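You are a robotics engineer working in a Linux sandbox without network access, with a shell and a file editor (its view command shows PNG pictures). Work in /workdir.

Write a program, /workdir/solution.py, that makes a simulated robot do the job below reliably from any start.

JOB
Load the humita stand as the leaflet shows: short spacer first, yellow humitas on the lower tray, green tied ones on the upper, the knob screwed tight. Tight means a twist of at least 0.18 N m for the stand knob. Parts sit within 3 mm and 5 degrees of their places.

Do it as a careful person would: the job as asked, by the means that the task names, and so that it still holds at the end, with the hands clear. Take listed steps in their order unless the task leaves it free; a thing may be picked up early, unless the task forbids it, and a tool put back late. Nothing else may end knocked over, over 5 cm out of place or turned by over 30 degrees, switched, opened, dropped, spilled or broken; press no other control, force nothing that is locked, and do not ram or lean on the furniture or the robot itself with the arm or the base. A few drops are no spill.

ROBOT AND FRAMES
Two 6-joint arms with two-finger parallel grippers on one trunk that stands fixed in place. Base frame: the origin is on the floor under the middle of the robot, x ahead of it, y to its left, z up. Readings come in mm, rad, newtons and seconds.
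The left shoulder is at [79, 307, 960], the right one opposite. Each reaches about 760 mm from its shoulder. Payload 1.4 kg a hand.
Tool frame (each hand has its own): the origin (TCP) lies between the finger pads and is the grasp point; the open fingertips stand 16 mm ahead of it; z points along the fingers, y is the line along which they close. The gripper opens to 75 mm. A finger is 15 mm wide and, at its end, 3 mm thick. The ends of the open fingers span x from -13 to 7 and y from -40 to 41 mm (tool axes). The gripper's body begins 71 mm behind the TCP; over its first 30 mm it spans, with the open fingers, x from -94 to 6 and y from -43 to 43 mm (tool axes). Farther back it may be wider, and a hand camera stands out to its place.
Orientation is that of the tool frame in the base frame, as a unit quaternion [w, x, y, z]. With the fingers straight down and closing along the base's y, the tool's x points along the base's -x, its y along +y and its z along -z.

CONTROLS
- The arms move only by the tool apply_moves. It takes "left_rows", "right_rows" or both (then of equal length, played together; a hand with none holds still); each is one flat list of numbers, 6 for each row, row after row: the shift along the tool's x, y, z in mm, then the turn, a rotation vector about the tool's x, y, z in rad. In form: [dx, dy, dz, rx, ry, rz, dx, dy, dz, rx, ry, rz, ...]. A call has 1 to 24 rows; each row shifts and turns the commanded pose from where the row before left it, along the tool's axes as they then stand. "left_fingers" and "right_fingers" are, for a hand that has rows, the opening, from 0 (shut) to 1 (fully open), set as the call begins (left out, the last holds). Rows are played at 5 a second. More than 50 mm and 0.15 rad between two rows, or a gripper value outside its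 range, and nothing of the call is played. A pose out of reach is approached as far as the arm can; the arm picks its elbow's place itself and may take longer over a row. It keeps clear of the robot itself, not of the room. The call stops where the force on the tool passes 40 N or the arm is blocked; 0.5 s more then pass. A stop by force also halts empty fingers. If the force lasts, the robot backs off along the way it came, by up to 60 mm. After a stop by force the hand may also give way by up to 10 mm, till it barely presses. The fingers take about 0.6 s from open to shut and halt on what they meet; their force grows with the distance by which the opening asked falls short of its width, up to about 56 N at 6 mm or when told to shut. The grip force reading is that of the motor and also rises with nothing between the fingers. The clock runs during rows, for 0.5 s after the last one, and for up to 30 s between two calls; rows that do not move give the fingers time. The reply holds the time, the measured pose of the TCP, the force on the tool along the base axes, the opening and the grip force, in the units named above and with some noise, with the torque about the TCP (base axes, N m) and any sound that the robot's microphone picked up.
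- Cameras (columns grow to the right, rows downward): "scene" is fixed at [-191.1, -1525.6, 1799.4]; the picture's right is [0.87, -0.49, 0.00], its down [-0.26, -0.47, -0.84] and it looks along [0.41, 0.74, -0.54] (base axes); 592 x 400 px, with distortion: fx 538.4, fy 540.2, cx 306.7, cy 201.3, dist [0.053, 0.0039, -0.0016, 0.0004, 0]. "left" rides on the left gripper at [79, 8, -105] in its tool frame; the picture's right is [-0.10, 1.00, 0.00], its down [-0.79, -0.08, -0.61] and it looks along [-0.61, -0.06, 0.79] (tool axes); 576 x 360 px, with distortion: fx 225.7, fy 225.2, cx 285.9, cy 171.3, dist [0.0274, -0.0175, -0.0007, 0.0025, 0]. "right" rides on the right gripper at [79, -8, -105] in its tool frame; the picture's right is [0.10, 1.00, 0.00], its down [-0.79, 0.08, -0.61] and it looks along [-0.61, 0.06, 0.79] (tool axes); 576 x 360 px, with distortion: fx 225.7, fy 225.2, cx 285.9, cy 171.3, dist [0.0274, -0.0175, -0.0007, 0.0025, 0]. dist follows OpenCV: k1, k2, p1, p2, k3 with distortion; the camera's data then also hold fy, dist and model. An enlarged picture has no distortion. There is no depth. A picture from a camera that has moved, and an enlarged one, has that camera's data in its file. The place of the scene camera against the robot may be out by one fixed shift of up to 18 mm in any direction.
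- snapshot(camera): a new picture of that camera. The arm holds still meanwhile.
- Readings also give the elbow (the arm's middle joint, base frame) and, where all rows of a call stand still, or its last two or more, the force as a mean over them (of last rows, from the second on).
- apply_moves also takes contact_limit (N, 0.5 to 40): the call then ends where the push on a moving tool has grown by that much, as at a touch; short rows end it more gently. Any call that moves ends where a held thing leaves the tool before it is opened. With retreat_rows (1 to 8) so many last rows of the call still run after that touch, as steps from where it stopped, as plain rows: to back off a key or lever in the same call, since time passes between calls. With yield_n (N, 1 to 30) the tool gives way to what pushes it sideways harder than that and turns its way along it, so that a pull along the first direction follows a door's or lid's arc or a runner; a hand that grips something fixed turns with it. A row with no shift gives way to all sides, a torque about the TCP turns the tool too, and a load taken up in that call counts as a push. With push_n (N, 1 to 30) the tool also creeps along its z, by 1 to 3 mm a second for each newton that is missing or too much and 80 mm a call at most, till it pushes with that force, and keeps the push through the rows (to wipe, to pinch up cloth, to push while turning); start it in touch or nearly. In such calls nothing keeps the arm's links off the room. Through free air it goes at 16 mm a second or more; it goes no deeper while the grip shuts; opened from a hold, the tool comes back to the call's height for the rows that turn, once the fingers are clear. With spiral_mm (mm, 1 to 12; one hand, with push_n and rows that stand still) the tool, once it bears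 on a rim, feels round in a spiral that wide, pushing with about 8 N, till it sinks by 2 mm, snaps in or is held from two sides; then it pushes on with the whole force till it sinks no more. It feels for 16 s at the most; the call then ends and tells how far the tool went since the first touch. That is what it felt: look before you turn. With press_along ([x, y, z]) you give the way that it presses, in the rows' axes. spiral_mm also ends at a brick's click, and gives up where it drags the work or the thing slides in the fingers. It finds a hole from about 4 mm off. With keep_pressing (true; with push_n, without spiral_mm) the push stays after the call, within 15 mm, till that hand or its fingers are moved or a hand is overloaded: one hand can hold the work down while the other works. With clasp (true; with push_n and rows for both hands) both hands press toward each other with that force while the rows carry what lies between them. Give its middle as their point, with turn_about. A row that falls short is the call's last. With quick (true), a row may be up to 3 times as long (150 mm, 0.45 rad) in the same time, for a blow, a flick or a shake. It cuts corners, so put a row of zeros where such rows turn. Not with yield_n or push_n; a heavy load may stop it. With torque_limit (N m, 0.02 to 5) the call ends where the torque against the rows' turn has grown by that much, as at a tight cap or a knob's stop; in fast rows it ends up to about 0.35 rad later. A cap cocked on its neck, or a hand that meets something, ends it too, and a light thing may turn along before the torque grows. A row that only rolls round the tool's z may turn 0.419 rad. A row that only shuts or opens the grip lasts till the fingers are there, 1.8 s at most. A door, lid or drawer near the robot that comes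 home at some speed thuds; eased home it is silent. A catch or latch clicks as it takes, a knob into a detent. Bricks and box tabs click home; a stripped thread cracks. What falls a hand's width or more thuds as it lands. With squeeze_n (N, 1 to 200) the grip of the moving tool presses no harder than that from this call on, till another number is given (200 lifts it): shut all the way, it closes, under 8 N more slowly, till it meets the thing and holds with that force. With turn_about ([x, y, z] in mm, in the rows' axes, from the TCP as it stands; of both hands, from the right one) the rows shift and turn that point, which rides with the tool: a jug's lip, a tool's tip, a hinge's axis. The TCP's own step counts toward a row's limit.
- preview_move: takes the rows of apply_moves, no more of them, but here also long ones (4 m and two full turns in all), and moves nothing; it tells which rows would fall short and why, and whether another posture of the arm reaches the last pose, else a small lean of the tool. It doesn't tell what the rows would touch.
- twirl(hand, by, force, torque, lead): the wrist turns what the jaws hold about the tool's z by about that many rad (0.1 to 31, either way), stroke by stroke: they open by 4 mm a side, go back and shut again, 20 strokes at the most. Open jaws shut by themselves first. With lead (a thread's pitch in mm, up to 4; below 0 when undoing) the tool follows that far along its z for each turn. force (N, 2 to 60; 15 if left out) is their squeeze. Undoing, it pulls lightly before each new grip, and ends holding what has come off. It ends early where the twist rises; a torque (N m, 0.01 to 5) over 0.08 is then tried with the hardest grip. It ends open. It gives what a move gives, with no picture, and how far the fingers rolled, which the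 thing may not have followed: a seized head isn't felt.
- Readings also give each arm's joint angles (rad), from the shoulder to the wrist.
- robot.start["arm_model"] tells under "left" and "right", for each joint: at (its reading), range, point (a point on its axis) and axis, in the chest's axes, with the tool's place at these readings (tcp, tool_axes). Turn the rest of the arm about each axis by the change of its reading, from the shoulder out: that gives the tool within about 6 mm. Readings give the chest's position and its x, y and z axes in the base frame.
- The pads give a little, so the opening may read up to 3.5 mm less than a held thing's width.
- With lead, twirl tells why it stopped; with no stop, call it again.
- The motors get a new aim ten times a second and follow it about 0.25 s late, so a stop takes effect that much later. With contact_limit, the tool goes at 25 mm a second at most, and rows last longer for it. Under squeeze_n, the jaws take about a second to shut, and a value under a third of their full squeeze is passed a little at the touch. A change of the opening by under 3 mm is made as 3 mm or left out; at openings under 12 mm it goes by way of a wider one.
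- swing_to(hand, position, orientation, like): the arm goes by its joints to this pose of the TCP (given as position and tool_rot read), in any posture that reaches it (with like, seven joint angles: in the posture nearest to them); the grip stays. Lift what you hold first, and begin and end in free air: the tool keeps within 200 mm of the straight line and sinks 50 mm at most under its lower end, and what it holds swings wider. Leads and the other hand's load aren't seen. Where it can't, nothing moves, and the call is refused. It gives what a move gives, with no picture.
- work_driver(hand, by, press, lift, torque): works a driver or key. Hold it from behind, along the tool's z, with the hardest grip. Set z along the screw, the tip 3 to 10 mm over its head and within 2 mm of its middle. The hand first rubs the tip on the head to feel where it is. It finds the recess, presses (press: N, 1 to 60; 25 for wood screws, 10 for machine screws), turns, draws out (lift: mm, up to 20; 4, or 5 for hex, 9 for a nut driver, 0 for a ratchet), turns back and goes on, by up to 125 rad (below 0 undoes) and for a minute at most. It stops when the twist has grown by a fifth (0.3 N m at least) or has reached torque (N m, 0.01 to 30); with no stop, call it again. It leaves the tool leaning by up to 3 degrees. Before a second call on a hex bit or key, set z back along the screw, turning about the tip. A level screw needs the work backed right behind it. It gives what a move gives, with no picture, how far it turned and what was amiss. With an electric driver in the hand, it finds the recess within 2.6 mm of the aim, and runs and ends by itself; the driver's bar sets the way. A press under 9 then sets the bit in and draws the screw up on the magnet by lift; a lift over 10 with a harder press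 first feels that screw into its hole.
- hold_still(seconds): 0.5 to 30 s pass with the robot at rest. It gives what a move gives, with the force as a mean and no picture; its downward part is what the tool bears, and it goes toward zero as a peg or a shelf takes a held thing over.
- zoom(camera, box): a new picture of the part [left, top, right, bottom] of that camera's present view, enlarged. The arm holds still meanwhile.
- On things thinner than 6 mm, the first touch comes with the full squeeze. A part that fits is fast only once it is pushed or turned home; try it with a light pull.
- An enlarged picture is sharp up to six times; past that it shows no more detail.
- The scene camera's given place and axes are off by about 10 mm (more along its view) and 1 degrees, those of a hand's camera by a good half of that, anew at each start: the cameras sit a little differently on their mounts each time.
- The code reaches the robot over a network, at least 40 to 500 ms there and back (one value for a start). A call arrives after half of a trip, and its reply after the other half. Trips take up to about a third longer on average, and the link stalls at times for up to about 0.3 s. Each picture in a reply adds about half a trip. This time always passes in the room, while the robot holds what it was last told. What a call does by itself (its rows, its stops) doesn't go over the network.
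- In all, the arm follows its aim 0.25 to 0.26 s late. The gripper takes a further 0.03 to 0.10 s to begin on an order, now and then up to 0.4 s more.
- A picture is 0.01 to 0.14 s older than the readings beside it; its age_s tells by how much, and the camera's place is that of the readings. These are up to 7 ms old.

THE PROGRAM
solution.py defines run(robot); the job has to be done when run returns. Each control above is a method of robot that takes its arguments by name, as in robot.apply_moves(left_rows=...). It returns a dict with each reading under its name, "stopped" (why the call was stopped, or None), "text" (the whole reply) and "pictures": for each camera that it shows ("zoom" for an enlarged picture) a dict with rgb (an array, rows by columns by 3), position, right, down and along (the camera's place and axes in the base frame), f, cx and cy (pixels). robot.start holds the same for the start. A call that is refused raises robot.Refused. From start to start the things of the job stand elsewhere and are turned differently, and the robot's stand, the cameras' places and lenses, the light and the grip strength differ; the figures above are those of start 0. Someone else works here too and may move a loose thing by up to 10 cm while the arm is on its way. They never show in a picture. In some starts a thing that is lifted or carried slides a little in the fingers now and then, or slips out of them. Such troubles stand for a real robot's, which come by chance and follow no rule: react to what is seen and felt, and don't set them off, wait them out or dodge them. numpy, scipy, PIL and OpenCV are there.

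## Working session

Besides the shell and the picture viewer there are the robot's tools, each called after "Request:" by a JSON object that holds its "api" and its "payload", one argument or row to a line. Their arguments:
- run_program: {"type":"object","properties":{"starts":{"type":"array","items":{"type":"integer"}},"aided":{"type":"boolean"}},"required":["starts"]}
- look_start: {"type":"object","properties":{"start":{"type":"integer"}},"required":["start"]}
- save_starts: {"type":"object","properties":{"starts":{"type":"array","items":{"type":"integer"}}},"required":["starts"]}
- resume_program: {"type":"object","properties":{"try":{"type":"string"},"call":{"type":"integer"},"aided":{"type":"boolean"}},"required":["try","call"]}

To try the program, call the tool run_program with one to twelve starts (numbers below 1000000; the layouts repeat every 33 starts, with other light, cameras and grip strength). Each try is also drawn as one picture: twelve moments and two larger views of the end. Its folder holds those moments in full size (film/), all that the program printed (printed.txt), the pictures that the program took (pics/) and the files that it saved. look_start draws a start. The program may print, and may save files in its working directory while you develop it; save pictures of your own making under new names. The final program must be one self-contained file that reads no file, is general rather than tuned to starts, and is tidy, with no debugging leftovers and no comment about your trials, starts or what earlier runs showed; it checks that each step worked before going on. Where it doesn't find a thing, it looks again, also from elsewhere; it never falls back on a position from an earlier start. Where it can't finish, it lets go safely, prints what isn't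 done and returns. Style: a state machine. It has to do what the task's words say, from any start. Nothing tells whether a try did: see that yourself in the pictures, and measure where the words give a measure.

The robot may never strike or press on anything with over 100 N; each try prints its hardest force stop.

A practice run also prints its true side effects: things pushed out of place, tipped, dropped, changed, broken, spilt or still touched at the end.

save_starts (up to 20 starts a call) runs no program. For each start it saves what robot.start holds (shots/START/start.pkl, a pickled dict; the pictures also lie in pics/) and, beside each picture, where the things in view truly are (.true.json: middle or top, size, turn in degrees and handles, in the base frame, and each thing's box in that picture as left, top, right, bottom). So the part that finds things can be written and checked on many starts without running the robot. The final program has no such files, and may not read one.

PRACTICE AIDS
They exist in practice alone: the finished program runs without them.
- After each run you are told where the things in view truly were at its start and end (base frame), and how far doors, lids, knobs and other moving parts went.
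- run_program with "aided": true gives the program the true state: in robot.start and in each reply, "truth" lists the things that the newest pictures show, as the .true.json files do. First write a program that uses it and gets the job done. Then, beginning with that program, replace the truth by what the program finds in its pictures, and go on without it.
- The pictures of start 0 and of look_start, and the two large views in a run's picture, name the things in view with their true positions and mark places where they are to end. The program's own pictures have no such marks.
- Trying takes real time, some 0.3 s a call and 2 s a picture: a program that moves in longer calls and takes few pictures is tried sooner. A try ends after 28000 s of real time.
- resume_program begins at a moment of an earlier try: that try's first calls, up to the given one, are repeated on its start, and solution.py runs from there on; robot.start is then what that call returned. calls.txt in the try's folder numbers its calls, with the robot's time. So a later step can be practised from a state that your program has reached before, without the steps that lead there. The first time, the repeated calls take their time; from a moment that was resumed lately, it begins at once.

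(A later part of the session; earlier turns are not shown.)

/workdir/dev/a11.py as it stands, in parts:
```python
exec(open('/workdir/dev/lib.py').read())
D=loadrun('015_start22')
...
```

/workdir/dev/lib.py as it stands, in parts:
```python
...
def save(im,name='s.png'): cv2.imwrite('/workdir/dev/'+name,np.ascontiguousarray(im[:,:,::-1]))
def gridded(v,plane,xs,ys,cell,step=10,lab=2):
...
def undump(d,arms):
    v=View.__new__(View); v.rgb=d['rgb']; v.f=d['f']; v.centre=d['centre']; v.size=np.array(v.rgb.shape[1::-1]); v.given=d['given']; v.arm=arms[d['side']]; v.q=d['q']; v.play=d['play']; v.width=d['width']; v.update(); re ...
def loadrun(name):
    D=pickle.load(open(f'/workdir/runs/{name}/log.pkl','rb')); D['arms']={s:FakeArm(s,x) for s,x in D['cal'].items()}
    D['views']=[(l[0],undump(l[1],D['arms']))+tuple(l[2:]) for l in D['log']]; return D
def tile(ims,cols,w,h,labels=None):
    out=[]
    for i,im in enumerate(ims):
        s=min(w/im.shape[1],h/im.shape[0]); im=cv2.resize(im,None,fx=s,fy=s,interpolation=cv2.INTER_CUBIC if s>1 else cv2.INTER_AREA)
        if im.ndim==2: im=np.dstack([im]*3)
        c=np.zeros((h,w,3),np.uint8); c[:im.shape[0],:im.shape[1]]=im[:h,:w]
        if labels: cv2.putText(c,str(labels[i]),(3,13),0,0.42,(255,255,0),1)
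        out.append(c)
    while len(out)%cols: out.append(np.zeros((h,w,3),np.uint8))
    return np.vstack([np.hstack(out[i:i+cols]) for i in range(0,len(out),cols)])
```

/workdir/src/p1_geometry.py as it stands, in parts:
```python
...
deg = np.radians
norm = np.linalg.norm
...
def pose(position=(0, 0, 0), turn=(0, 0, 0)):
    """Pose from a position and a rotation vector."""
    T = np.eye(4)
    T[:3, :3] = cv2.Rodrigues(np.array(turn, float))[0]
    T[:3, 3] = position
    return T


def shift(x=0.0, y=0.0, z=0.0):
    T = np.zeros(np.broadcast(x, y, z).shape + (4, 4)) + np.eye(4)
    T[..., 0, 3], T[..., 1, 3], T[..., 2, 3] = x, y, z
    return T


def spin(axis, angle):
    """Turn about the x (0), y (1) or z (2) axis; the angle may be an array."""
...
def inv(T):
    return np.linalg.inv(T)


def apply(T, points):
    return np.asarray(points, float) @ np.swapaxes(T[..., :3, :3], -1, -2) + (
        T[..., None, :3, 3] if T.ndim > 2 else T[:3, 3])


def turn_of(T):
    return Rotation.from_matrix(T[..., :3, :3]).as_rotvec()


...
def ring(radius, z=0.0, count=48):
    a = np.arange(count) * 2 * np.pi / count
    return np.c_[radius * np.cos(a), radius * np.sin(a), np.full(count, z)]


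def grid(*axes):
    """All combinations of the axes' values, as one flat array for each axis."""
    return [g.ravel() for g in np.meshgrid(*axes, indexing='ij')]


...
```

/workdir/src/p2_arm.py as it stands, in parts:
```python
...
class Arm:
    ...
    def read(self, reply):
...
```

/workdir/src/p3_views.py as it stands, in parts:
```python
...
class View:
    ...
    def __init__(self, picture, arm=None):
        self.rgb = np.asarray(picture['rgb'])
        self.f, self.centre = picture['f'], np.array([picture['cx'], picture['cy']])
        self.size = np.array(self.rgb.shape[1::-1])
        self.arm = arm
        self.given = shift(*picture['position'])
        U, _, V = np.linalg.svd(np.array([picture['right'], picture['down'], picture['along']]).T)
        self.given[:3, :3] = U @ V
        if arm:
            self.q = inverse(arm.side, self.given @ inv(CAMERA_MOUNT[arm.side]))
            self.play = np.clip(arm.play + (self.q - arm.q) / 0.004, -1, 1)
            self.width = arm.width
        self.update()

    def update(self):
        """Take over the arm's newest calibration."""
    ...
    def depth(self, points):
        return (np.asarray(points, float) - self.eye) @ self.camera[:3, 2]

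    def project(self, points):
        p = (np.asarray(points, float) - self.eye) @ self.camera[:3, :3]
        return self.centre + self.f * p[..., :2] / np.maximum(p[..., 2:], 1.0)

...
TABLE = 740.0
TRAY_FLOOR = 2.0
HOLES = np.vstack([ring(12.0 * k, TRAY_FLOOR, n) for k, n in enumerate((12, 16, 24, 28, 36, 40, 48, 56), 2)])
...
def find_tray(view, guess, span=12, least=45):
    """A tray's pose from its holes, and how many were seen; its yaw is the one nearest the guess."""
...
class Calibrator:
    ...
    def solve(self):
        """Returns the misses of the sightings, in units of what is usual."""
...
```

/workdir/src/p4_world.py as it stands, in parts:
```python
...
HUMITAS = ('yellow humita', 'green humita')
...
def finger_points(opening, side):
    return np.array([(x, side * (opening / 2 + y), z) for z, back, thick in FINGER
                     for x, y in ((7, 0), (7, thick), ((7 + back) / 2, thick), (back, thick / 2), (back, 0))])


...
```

View /workdir/dev/m0.png

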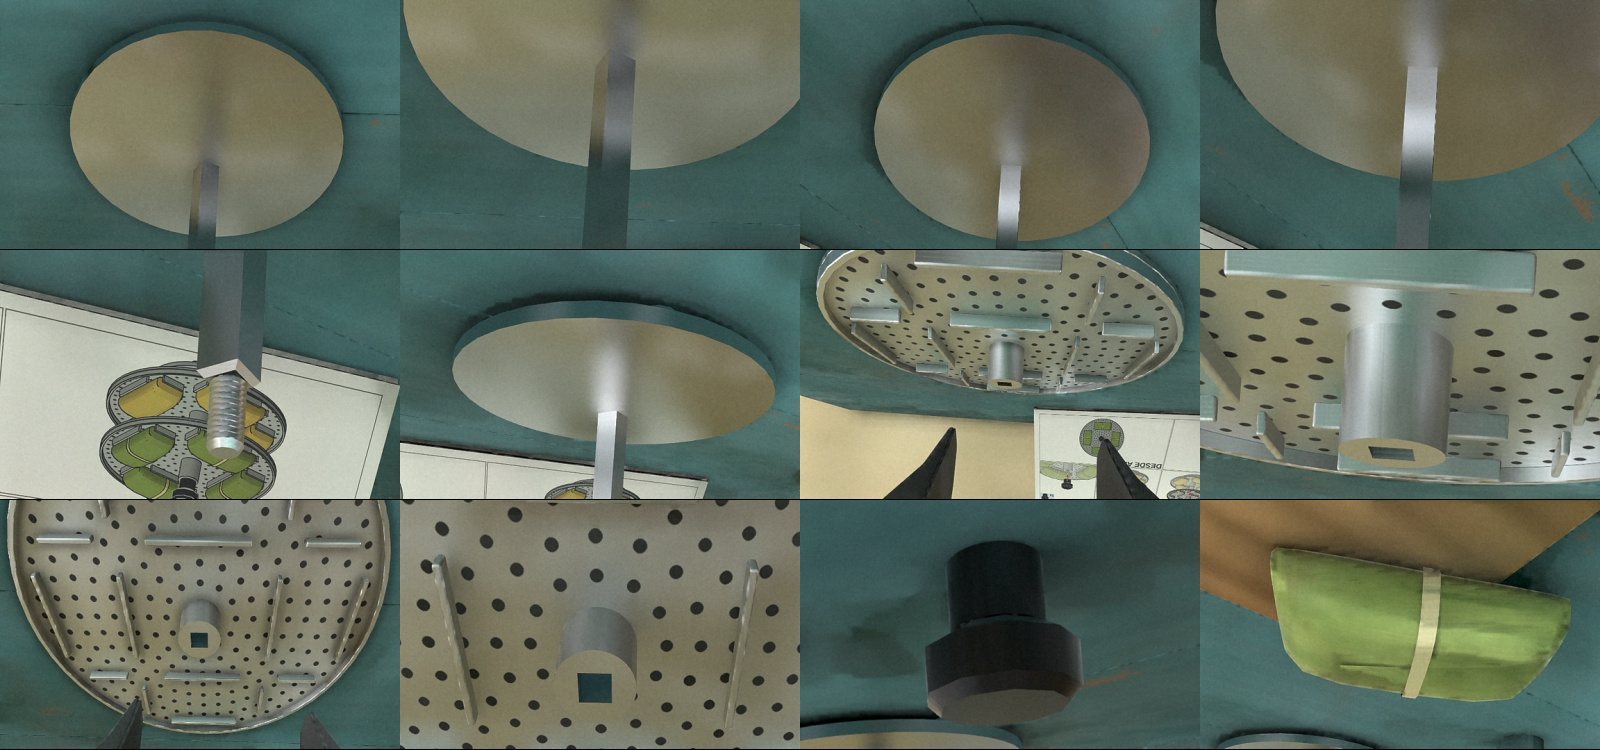

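```bash
cd /workdir; cat > src/p5_seeing.py <<'E'
# ---------------------------------------------------------------- colours and outlines

def ramp(x, zero, one):
    return np.clip((x - zero) / (one - zero), 0, 1)


def log_colours(rgb):
    """Red and blue against green, and the green itself, as logarithms."""
    red, green, blue = np.moveaxis(np.log(cv2.GaussianBlur(rgb.astype('f4'), (0, 0), 0.7) + 4), -1, 0)
    return np.dstack([red - green, blue - green, green])


def table_colour(views):
    """Log colours of the table's teal top, which all other colours are measured against."""
    c = np.vstack([log_colours(v.rgb)[::3, ::3].reshape(-1, 3) for v in views])
    tealness = c[:, 1] - c[:, 0]
    return np.median(c[(tealness > 0.7 * np.percentile(tealness, 90)) & (c[:, 2] > 3.6)], 0)


def hand_mask(view):
    """Where the picture shows the hand itself."""
    body = np.c_[tuple(grid((-94, 8), (-47, 47), (-92, -58)))]
    mask = np.zeros(view.rgb.shape[:2], 'u1')
    for points in (finger_points(view.width, 1), finger_points(view.width, -1), body):
        cv2.fillConvexPoly(mask, cv2.convexHull(view.project(apply(view.tool, points)).astype('i4')), 1)
    return cv2.distanceTransform(1 - mask, cv2.DIST_L2, 3) < 0.024 * view.f


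def layer(view, name):
    """How much each pixel looks like one material, 0 to 1; not a number where the hand is in the way."""
    if not view.layers:
        red, blue, light = np.moveaxis(log_colours(view.rgb) - view.arm.table_colour, -1, 0)
        hue = red + 0.3 * blue
        yellow = ramp(blue, -0.27, -0.43) * ramp(hue, 0.17, 0.26) * ramp(hue, 0.44, 0.37)
        green = ramp(blue, -0.17, -0.35) * ramp(hue, 0.27, 0.19)
        string = ramp(blue, -0.17, -0.28) * ramp(hue, 0.38, 0.32) * ramp(blue, -0.46, -0.38)
        wood = ramp(blue, -0.2, -0.32) * ramp(hue, 0.37, 0.44)
        plain = ramp(red + 0.5 * np.maximum(0, -0.8 - light), 0.12, 0.28)
        dark = plain * ramp(light, -0.3, -0.65) * ramp(blue, -0.35, -0.2)
        steel = plain * (1 - dark) * (1 - np.maximum(np.maximum(yellow, green), 0.6 * wood))
        layers = {'yellow humita': yellow, 'green humita': np.maximum(green, string), 'wood': wood,
                  'bare': (1 - plain) * ramp(blue, -0.3, -0.14), 'steel': steel, 'dark': dark,
                  'black': (dark + plain * ramp(blue, -0.3, -0.15)) / 2}
        layers['covered'] = 1 - layers['bare']
        hand = hand_mask(view)
        view.layers = {key: np.where(hand, np.nan, image).astype('f4') for key, image in layers.items()}
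    return view.layers[name]


def sample(view, image, points):
    uv = view.project(points).astype('f4')
    return cv2.remap(image, uv[..., 0], uv[..., 1], cv2.INTER_LINEAR, borderValue=(np.nan,) * 3)


def outline(view, cloud, count=70):
    """Points along the silhouette of a convex cloud, with outward normals across the line of sight."""
    uv = view.project(cloud)
    first = cv2.convexHull(uv.astype('f4'), returnPoints=False)[:, 0]
    second = np.roll(first, -1)
    length = norm(uv[second] - uv[first], axis=1)
    ends = np.cumsum(length)
    marks = (np.arange(count) + 0.5) / count * ends[-1]
    k = np.searchsorted(ends, marks)
    edge = cloud[second[k]] - cloud[first[k]]
    points = cloud[second[k]] - edge * ((ends[k] - marks) / length[k])[:, None]
    normals = np.cross(edge, points - view.eye)
    normals *= np.sign(((points - cloud.mean(0)) * normals).sum(1, keepdims=True))
    return points, normals / (norm(normals, axis=1, keepdims=True) + 1e-9)


def find_edges(view, image, points, normals, reach):
    """Along each normal: where the image falls most steeply, and by how much (not a number if unseen)."""
    half = max(0.5, 1.3 * view.depth(points).mean() / view.f, reach / 8)
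    along = np.arange(-reach - half, reach + half * 1.01, half / 3)
    profile = sample(view, image, points[:, None] + along[:, None] * normals[:, None])
    fall, along = profile[:, :-6] - profile[:, 6:], along[3:-3]
    seen = np.isfinite(fall[:, np.abs(along) < min(reach, 2.5) + half / 3]).all(1)
    fall = np.nan_to_num(fall)
    best = (fall * np.exp(-0.5 * (along / reach) ** 2)).argmax(1)
    share = np.maximum(fall, 0) ** 2 * (np.abs(along - along[best, None]) < 1.4 * half) + 1e-9
    return (share * along).sum(1) / share.sum(1), np.where(seen, fall[np.arange(len(best)), best], np.nan)


def fit_outline(views, parts, T, spread, reach=6.0, slack=0.35):
    """Move a model till its outlines lie on the pictures' edges.

    parts: (cloud in the model's frame, layer, +1 if that layer lies inside the outline, else -1).
    spread: how far the pose may be off, along and about the model's axes.
    Returns the pose, the share of the visible outline that an edge bears out, and the visible share."""
    start, x, spread = T, np.zeros(6), np.array(spread, float)
    for reach in np.maximum(reach * np.array([1, 0.8, 0.5, 0.3, 0.2, 0.2]), 3 * slack):
        rows, offsets, falls, doubts = [], [], [], []
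        for view, (cloud, name, sign) in itertools.product(views, parts):
            points, normals = outline(view, apply(T, cloud))
            offset, fall = find_edges(view, layer(view, name), points, sign * normals, reach)
            local = normals @ T[:3, :3] * sign
            rows.append(np.c_[local, np.cross(apply(inv(T), points), local)])
            offsets.append(offset)
            falls.append(fall)
            doubts.append(np.hypot(slack, 0.002 * view.depth(points)))
        A, b, fall, doubt = (np.concatenate(v) for v in (rows, offsets, falls, doubts))
        strength, step = ramp(np.nan_to_num(fall), 0.12, 0.4), np.zeros(6)
        for width in reach * np.array([1, 0.6, 0.4, 0.3]):
            w = strength / (1 + ((b - A @ step) / np.maximum(width, 1.5 * doubt)) ** 2) ** 2 / doubt ** 2 / 6
            step = np.linalg.solve(A.T @ (A * w[:, None]) + np.diag(spread ** -2), A.T @ (w * b) - x / spread ** 2)
        x += step
        T = start @ pose(x[:3], x[3:])
    seen = np.isfinite(fall)
    good = (strength > 0.3) & (np.abs(b - A @ step) < 2.5 * doubt)
    return T, good.sum() / max(seen.sum(), 1), seen.mean()


def slab(*levels):
    """Cloud of rounded rectangles, each given by half length, half width, corner radius and height."""
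    a = deg(np.arange(0, 91, 22.5))
    return np.array([(sx * (l - r + r * np.cos(t)), sy * (w - r + r * np.sin(t)), z)
                     for l, w, r, z in levels for sx in (1, -1) for sy in (1, -1) for t in a])


E
python3 - <<'E'
s=open('/workdir/src/p3_views.py').read()
s=s.replace("        self.arm = arm\n        self.given","        self.arm, self.layers = arm, {}\n        self.given")
open('/workdir/src/p3_views.py','w').write(s)
s=open('/workdir/dev/lib.py').read()
s=s.replace("v.width=d['width']; v.update()","v.width=d['width']; v.layers={}; v.update()")
s=s.replace("for l in D['log']]; return D","""for l in D['log']]
    for a in D['arms'].values(): a.table_colour=table_colour([v[1] for v in D['views'] if v[0]=='survey' and v[1].arm is a])
    tt=np.array([T[:2,3] for k,T in D['truth'] if k=='tray']); mm=np.array([m[0][:2,3] for m in D['markers']])
    if len(mm)==2:
        tt=tt[np.argsort(tt[:,1])]; mm=mm[np.argsort(mm[:,1])]; ang=lambda p:np.arctan2(*(p[1]-p[0])[::-1])
        D['fix']=shift(*mm.mean(0))@spin(2,ang(mm)-ang(tt))@shift(*-tt.mean(0))
    return D
def draw(v,T,clouds,im=None,col=(255,0,0),scale=1):
    im=cv2.resize(v.rgb,None,fx=scale,fy=scale,interpolation=cv2.INTER_CUBIC) if im is None else im
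    for c in clouds:
        for p in (v.project(outline(v,apply(T,c),90)[0])+.5)*scale-.5: cv2.circle(im,(int(p[0]*8),int(p[1]*8)),5,col,-1,cv2.LINE_AA,3)
    return im""")
open('/workdir/dev/lib.py','w').write(s)
E
cat > dev/a14.py <<'E'
exec(open('/workdir/dev/lib.py').read())
ims=[]
for n in ('015_start22','015_start45'):
    D=loadrun(n); print([a.table_colour for a in D['arms'].values()])
    G=lambda k:[v for v in D['views'] if v[0]==k and len(v)==4]
    for kind,r,z,lay in (('foot',70,8,'covered'),('short spacer',12,22,'steel'),('long spacer',12,36,'steel')):
        V=[v[1] for v in G(kind) if v[3]==0]; T0=D['fix']@G(kind)[0][2]
        if kind=='foot': V=[V[i] for i in(0,1,3)]
        for rr in (r-.5,r,r+.5):
            T,good,seen=fit_outline(V,[(ring(rr,z),lay,1)],T0,[5,5,5,1e-4,1e-4,1e-4]); print(kind,rr,(inv(T0)@T)[:3,3],round(good,2),round(seen,2),end=' | ')
        print([ (inv(T)@fit_outline([v],[(ring(r,z),lay,1)],T,[5,5,.01,1e-4,1e-4,1e-4])[0])[:2,3] for v in V])
        if kind!='foot':
            for rr in (7,7.5,8,8.5):
                o,f=find_edges(V[0],layer(V[0],'steel'),*(lambda p,n:(p,-n))(*outline(V[0],apply(T,ring(rr,z)))),1.5); 
            print('inner',rr-np.median(o))
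    v=[v for v in D['views'] if v[0]=='survey'][2][1]
    L=lambda k:np.nan_to_num(layer(v,k),nan=.3)
    ims+= [v.rgb,(np.dstack([L('yellow humita'),L('green humita'),L('wood')])*255).astype('u1'),(np.dstack([L('dark'),L('steel'),L('bare')])*255).astype('u1')]
save(tile(ims,3,520,325))
E
python3 dev/a14.py
```

```text
[array([-0.39, -0.05,  4.62], dtype=float32), array([-0.37, -0.04,  4.45], dtype=float32)]
foot 69.5 [ 0.67 -0.1  -0.85] 0.98 1.0 | foot 70 [ 0.23 -0.72 -1.11] 0.97 1.0 | foot 70.5 [-0.19 -1.23 -1.44] 0.97 1.0 | [array([0.08, 0.32]), array([0.23, 0.09]), array([0.78, 1.3 ])]
short spacer 11.5 [-1.54  1.08 -1.2 ] 0.85 1.0 | short spacer 12 [-0.1   1.01 -2.11] 0.97 1.0 | short spacer 12.5 [ 0.24  0.91 -2.52] 0.97 1.0 | [array([-0.56, -0.15]), array([-0.11, -0.52]), array([-0.1 ,  0.29])]
inner 7.5759948558158685
long spacer 11.5 [-0.56 -0.18 -2.71] 0.73 1.0 | long spacer 12 [ 0.11  0.52 -2.93] 0.93 1.0 | long spacer 12.5 [ 0.5   0.68 -3.06] 0.94 1.0 | [array([-0.18, -0.73]), array([-0.43, -0.03]), array([-0.54,  0.2 ])]
inner 7.958383050700869
[array([-0.32, -0.02,  4.58], dtype=float32), array([-0.33, -0.01,  4.53], dtype=float32)]
foot 69.5 [ 0.21 -0.82  0.51] 0.93 0.89 | foot 70 [ 0.39 -0.15  0.27] 0.96 0.89 | foot 70.5 [0.53 0.37 0.04] 0.96 0.89 | [array([-0.38, -1.28]), array([ 0.37, -0.31]), array([-0.55,  0.12])]
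short spacer 11.5 [ 0.84  0.12 -0.98] 0.94 1.0 | short spacer 12 [-0.34 -0.42 -1.6 ] 1.0 1.0 | short spacer 12.5 [-0.45 -0.81 -1.66] 1.0 1.0 | [array([1.61, 0.71]), array([0.03, 0.3 ]), array([-1.15,  0.52])]
inner 7.396055217510483
long spacer 11.5 [-0.39  0.23 -0.21] 0.94 1.0 | long spacer 12 [-0.55  0.01 -0.83] 0.98 1.0 | long spacer 12.5 [-0.84  0.17 -1.1 ] 0.98 1.0 | [array([ 0.36, -0.33]), array([-0.35,  0.91]), array([-0.09, -0.33])]
inner 7.483601640791274
```

View /workdir/dev/s.png

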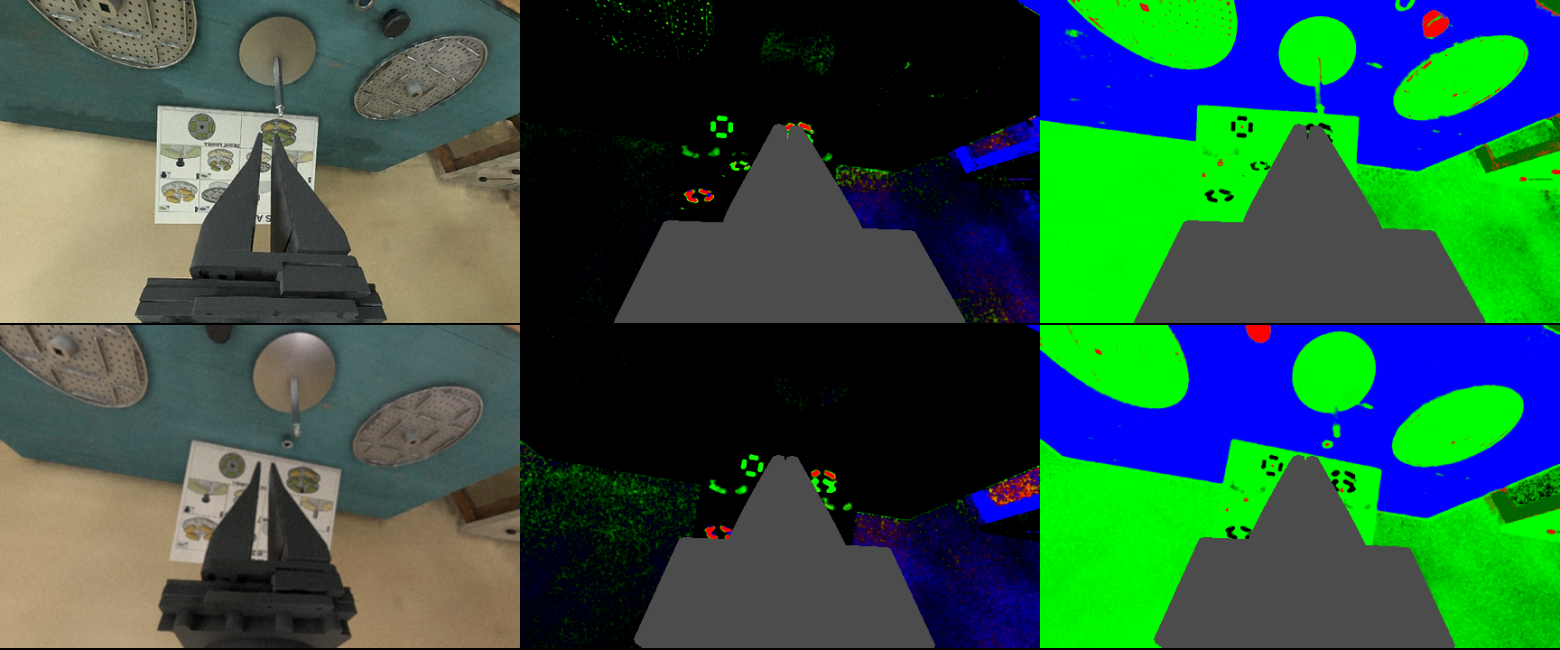

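```bash
cd /workdir; cat > dev/a15.py <<'E'
exec(open('/workdir/dev/lib.py').read())
ims=[]
D=loadrun('015_start22')
G=lambda k:[v for v in D['views'] if v[0]==k and len(v)==4]
V=[v[1] for v in G('tray')]; T0=min([m[0] for m in D['markers']],key=lambda T:T[1,3])
F=[find_tray(V[i],T0,least=30) for i in (0,2)]; print([(None if f is None else (inv(T0)@f)[:3,3],n) for f,n in F])
Ft=F[1][0]; F0=F[0][0] if F[0][0] is not None else Ft
# pick tray axis pointing away from camera
def face(T,v):
    return min([T@spin(2,k*np.pi/2) for k in range(4)],key=lambda X:X[:3,0]@(v.eye-X[:3,3]))
Ft=face(Ft,V[2]); F0=face(F0,V[0])
side=lambda x:shift(x=x)@pose(turn=np.ones(3)*2*np.pi/3/np.sqrt(3))  # plane x=const: u=y, v=z
ims.append(gridded(V[1],F0@side(-14),(-20,20),(-4,36),.1,2,2))
ims.append(gridded(V[1],F0@side(0),(-20,20),(-4,36),.1,2,2))
ims.append(gridded(V[3],Ft@shift(z=28.3),(-20,20),(-20,20),.1,2,2))
ims.append(gridded(V[2],Ft@shift(z=2),(-125,-5),(-60,60),.3,10,2))
ims.append(gridded(V[2],Ft@shift(z=10),(-125,-5),(-60,60),.3,10,2))
ims.append(gridded(V[1],F0@side(-51.5),(-40,0),(-10,30),.1,2,2))
Fv=[v[1] for v in G('foot')]; T=D['fix']@G('foot')[0][2]
T=fit_outline([Fv[0],Fv[2],Fv[5]],[(ring(70,8),'covered',1)],T,[5,5,5,1e-4,1e-4,1e-4])[0]; T[2,3]=740-1.8
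look=lambda T,v:shift(*T[:3,3])@spin(2,np.arctan2(*(T[:3,3]-v.eye)[1::-1]))
ims.append(gridded(Fv[4],look(T,Fv[4])@side(0),(-20,20),(112,152),.1,2,2))
K=G('knob'); Tk=D['fix']@K[0][2]; Tk[2,3]-=1.8
ims.append(gridded(K[2][1],look(Tk,K[2][1])@side(0),(-24,24),(-8,40),.12,2,2))
save(tile(ims,4,400,400))
E
python3 dev/a15.py
```

```text
[(array([ 0.73, -0.86, -1.25]), 167), (array([0.77, 0.81, 0.41]), 188)]
```

View /workdir/dev/s.png

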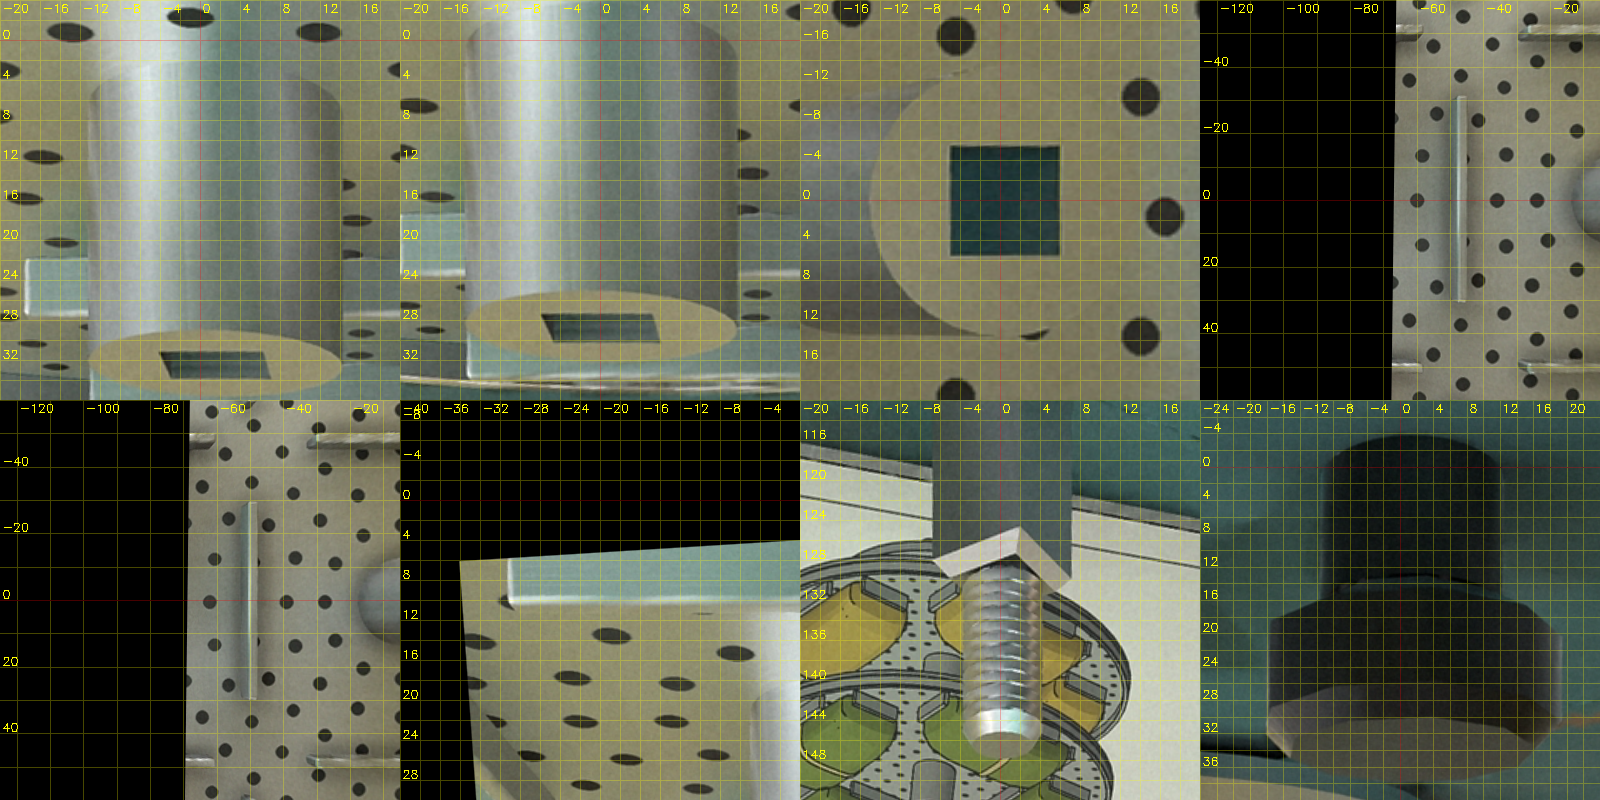

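```bash
cd /workdir; sed -i 's/^TRAY_FLOOR = 2.0/TRAY_FLOOR = 3.3/' src/p3_views.py; cat > dev/a16.py <<'E'
exec(open('/workdir/dev/lib.py').read())
sets=[]
for n in ('015_start22','015_start45'):
    D=loadrun(n)
    for k in HUMITAS:
        G=[v for v in D['views'] if v[0]==k]
        for i in range(0,len(G),3): sets.append((k,[g[1] for g in G[i:i+3]],shift(z=-1.3)@D['fix']@G[i][2]))
Z=[0,3,9,17,22,25]
mk=lambda x:slab(*[(x[i],x[6+i],x[12+i],z) for i,z in enumerate(Z)])
x=np.array([40,44,45,42,38,30, 17,21,22,21,17,10, 8,8,8,8,8,8.]); x0=x.copy()
for it in range(4):
    N=[];H=[];ims=[]
    for k,V,T0 in sets:
        T,g,s=fit_outline(V,[(mk(x),k,1)],T0,[4,4,1,.05,.05,.1])
        if it==3: print(k,(inv(T0)@T)[:3,3],np.degrees(turn_of(inv(T0)@T)),round(g,2),round(s,2))
        for v in V:
            p,nn=outline(v,apply(T,mk(x)),150); o,f=find_edges(v,layer(v,k),p,nn,2.5); m=np.nan_to_num(f)>.35
            nl=nn[m]@T[:3,:3]; N.append(nl); H.append((nl*apply(inv(T),p[m])).sum(1)+o[m]); ims.append(draw(v,T,[mk(x)]))
    N=np.vstack(N);H=np.concatenate(H)
    r=least_squares(lambda x:np.r_[(N@mk(x).T).max(1)-H,(x-x0)*.15],x,loss='soft_l1',f_scale=.4); x=r.x
print(x.reshape(3,6),np.percentile(abs(r.fun),[50,90]))
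D=loadrun('015_start22')
V=[v[1] for v in D['views'] if v[0]=='tray' and len(v)==4]; T0=min([m[0] for m in D['markers']],key=lambda T:T[1,3])
Ft=find_tray(V[2],T0)[0]; Ft=min([Ft@spin(2,k*np.pi/2) for k in range(4)],key=lambda X:X[:3,0]@(V[2].eye-X[:3,3]))
print(apply(inv(Ft),V[2].eye))
g=[gridded(V[2],Ft@shift(z=11.3),(-64,64),(40,122),.2,5,2),gridded(V[2],Ft@shift(z=11.3),(-64,64),(-122,-40),.2,5,2)]
save(np.vstack([tile(ims[:8],4,320,200),tile(g,2,640,410)]))
E
python3 dev/a16.py
```

```text
yellow humita [-0.15  1.2   0.26] [-1.47  0.67  0.35] 0.95 0.96
green humita [-0.32  0.81 -0.67] [ 1.48  0.73 -0.32] 0.99 0.99
yellow humita [ 0.14 -2.53 -0.49] [-11.44  -1.01  -0.04] 0.95 0.92
green humita [-1.   -1.68  0.9 ] [-0.33  0.4   0.55] 1.0 0.96
[[39.96 44.99 44.78 41.86 35.54 16.2 ]
 [13.5  20.1  22.51 21.01 17.8   2.78]
 [ 8.02  6.27  8.22 11.56 19.3   4.48]] [0.28 0.9 ]
[-115.53   12.01  204.17]
```

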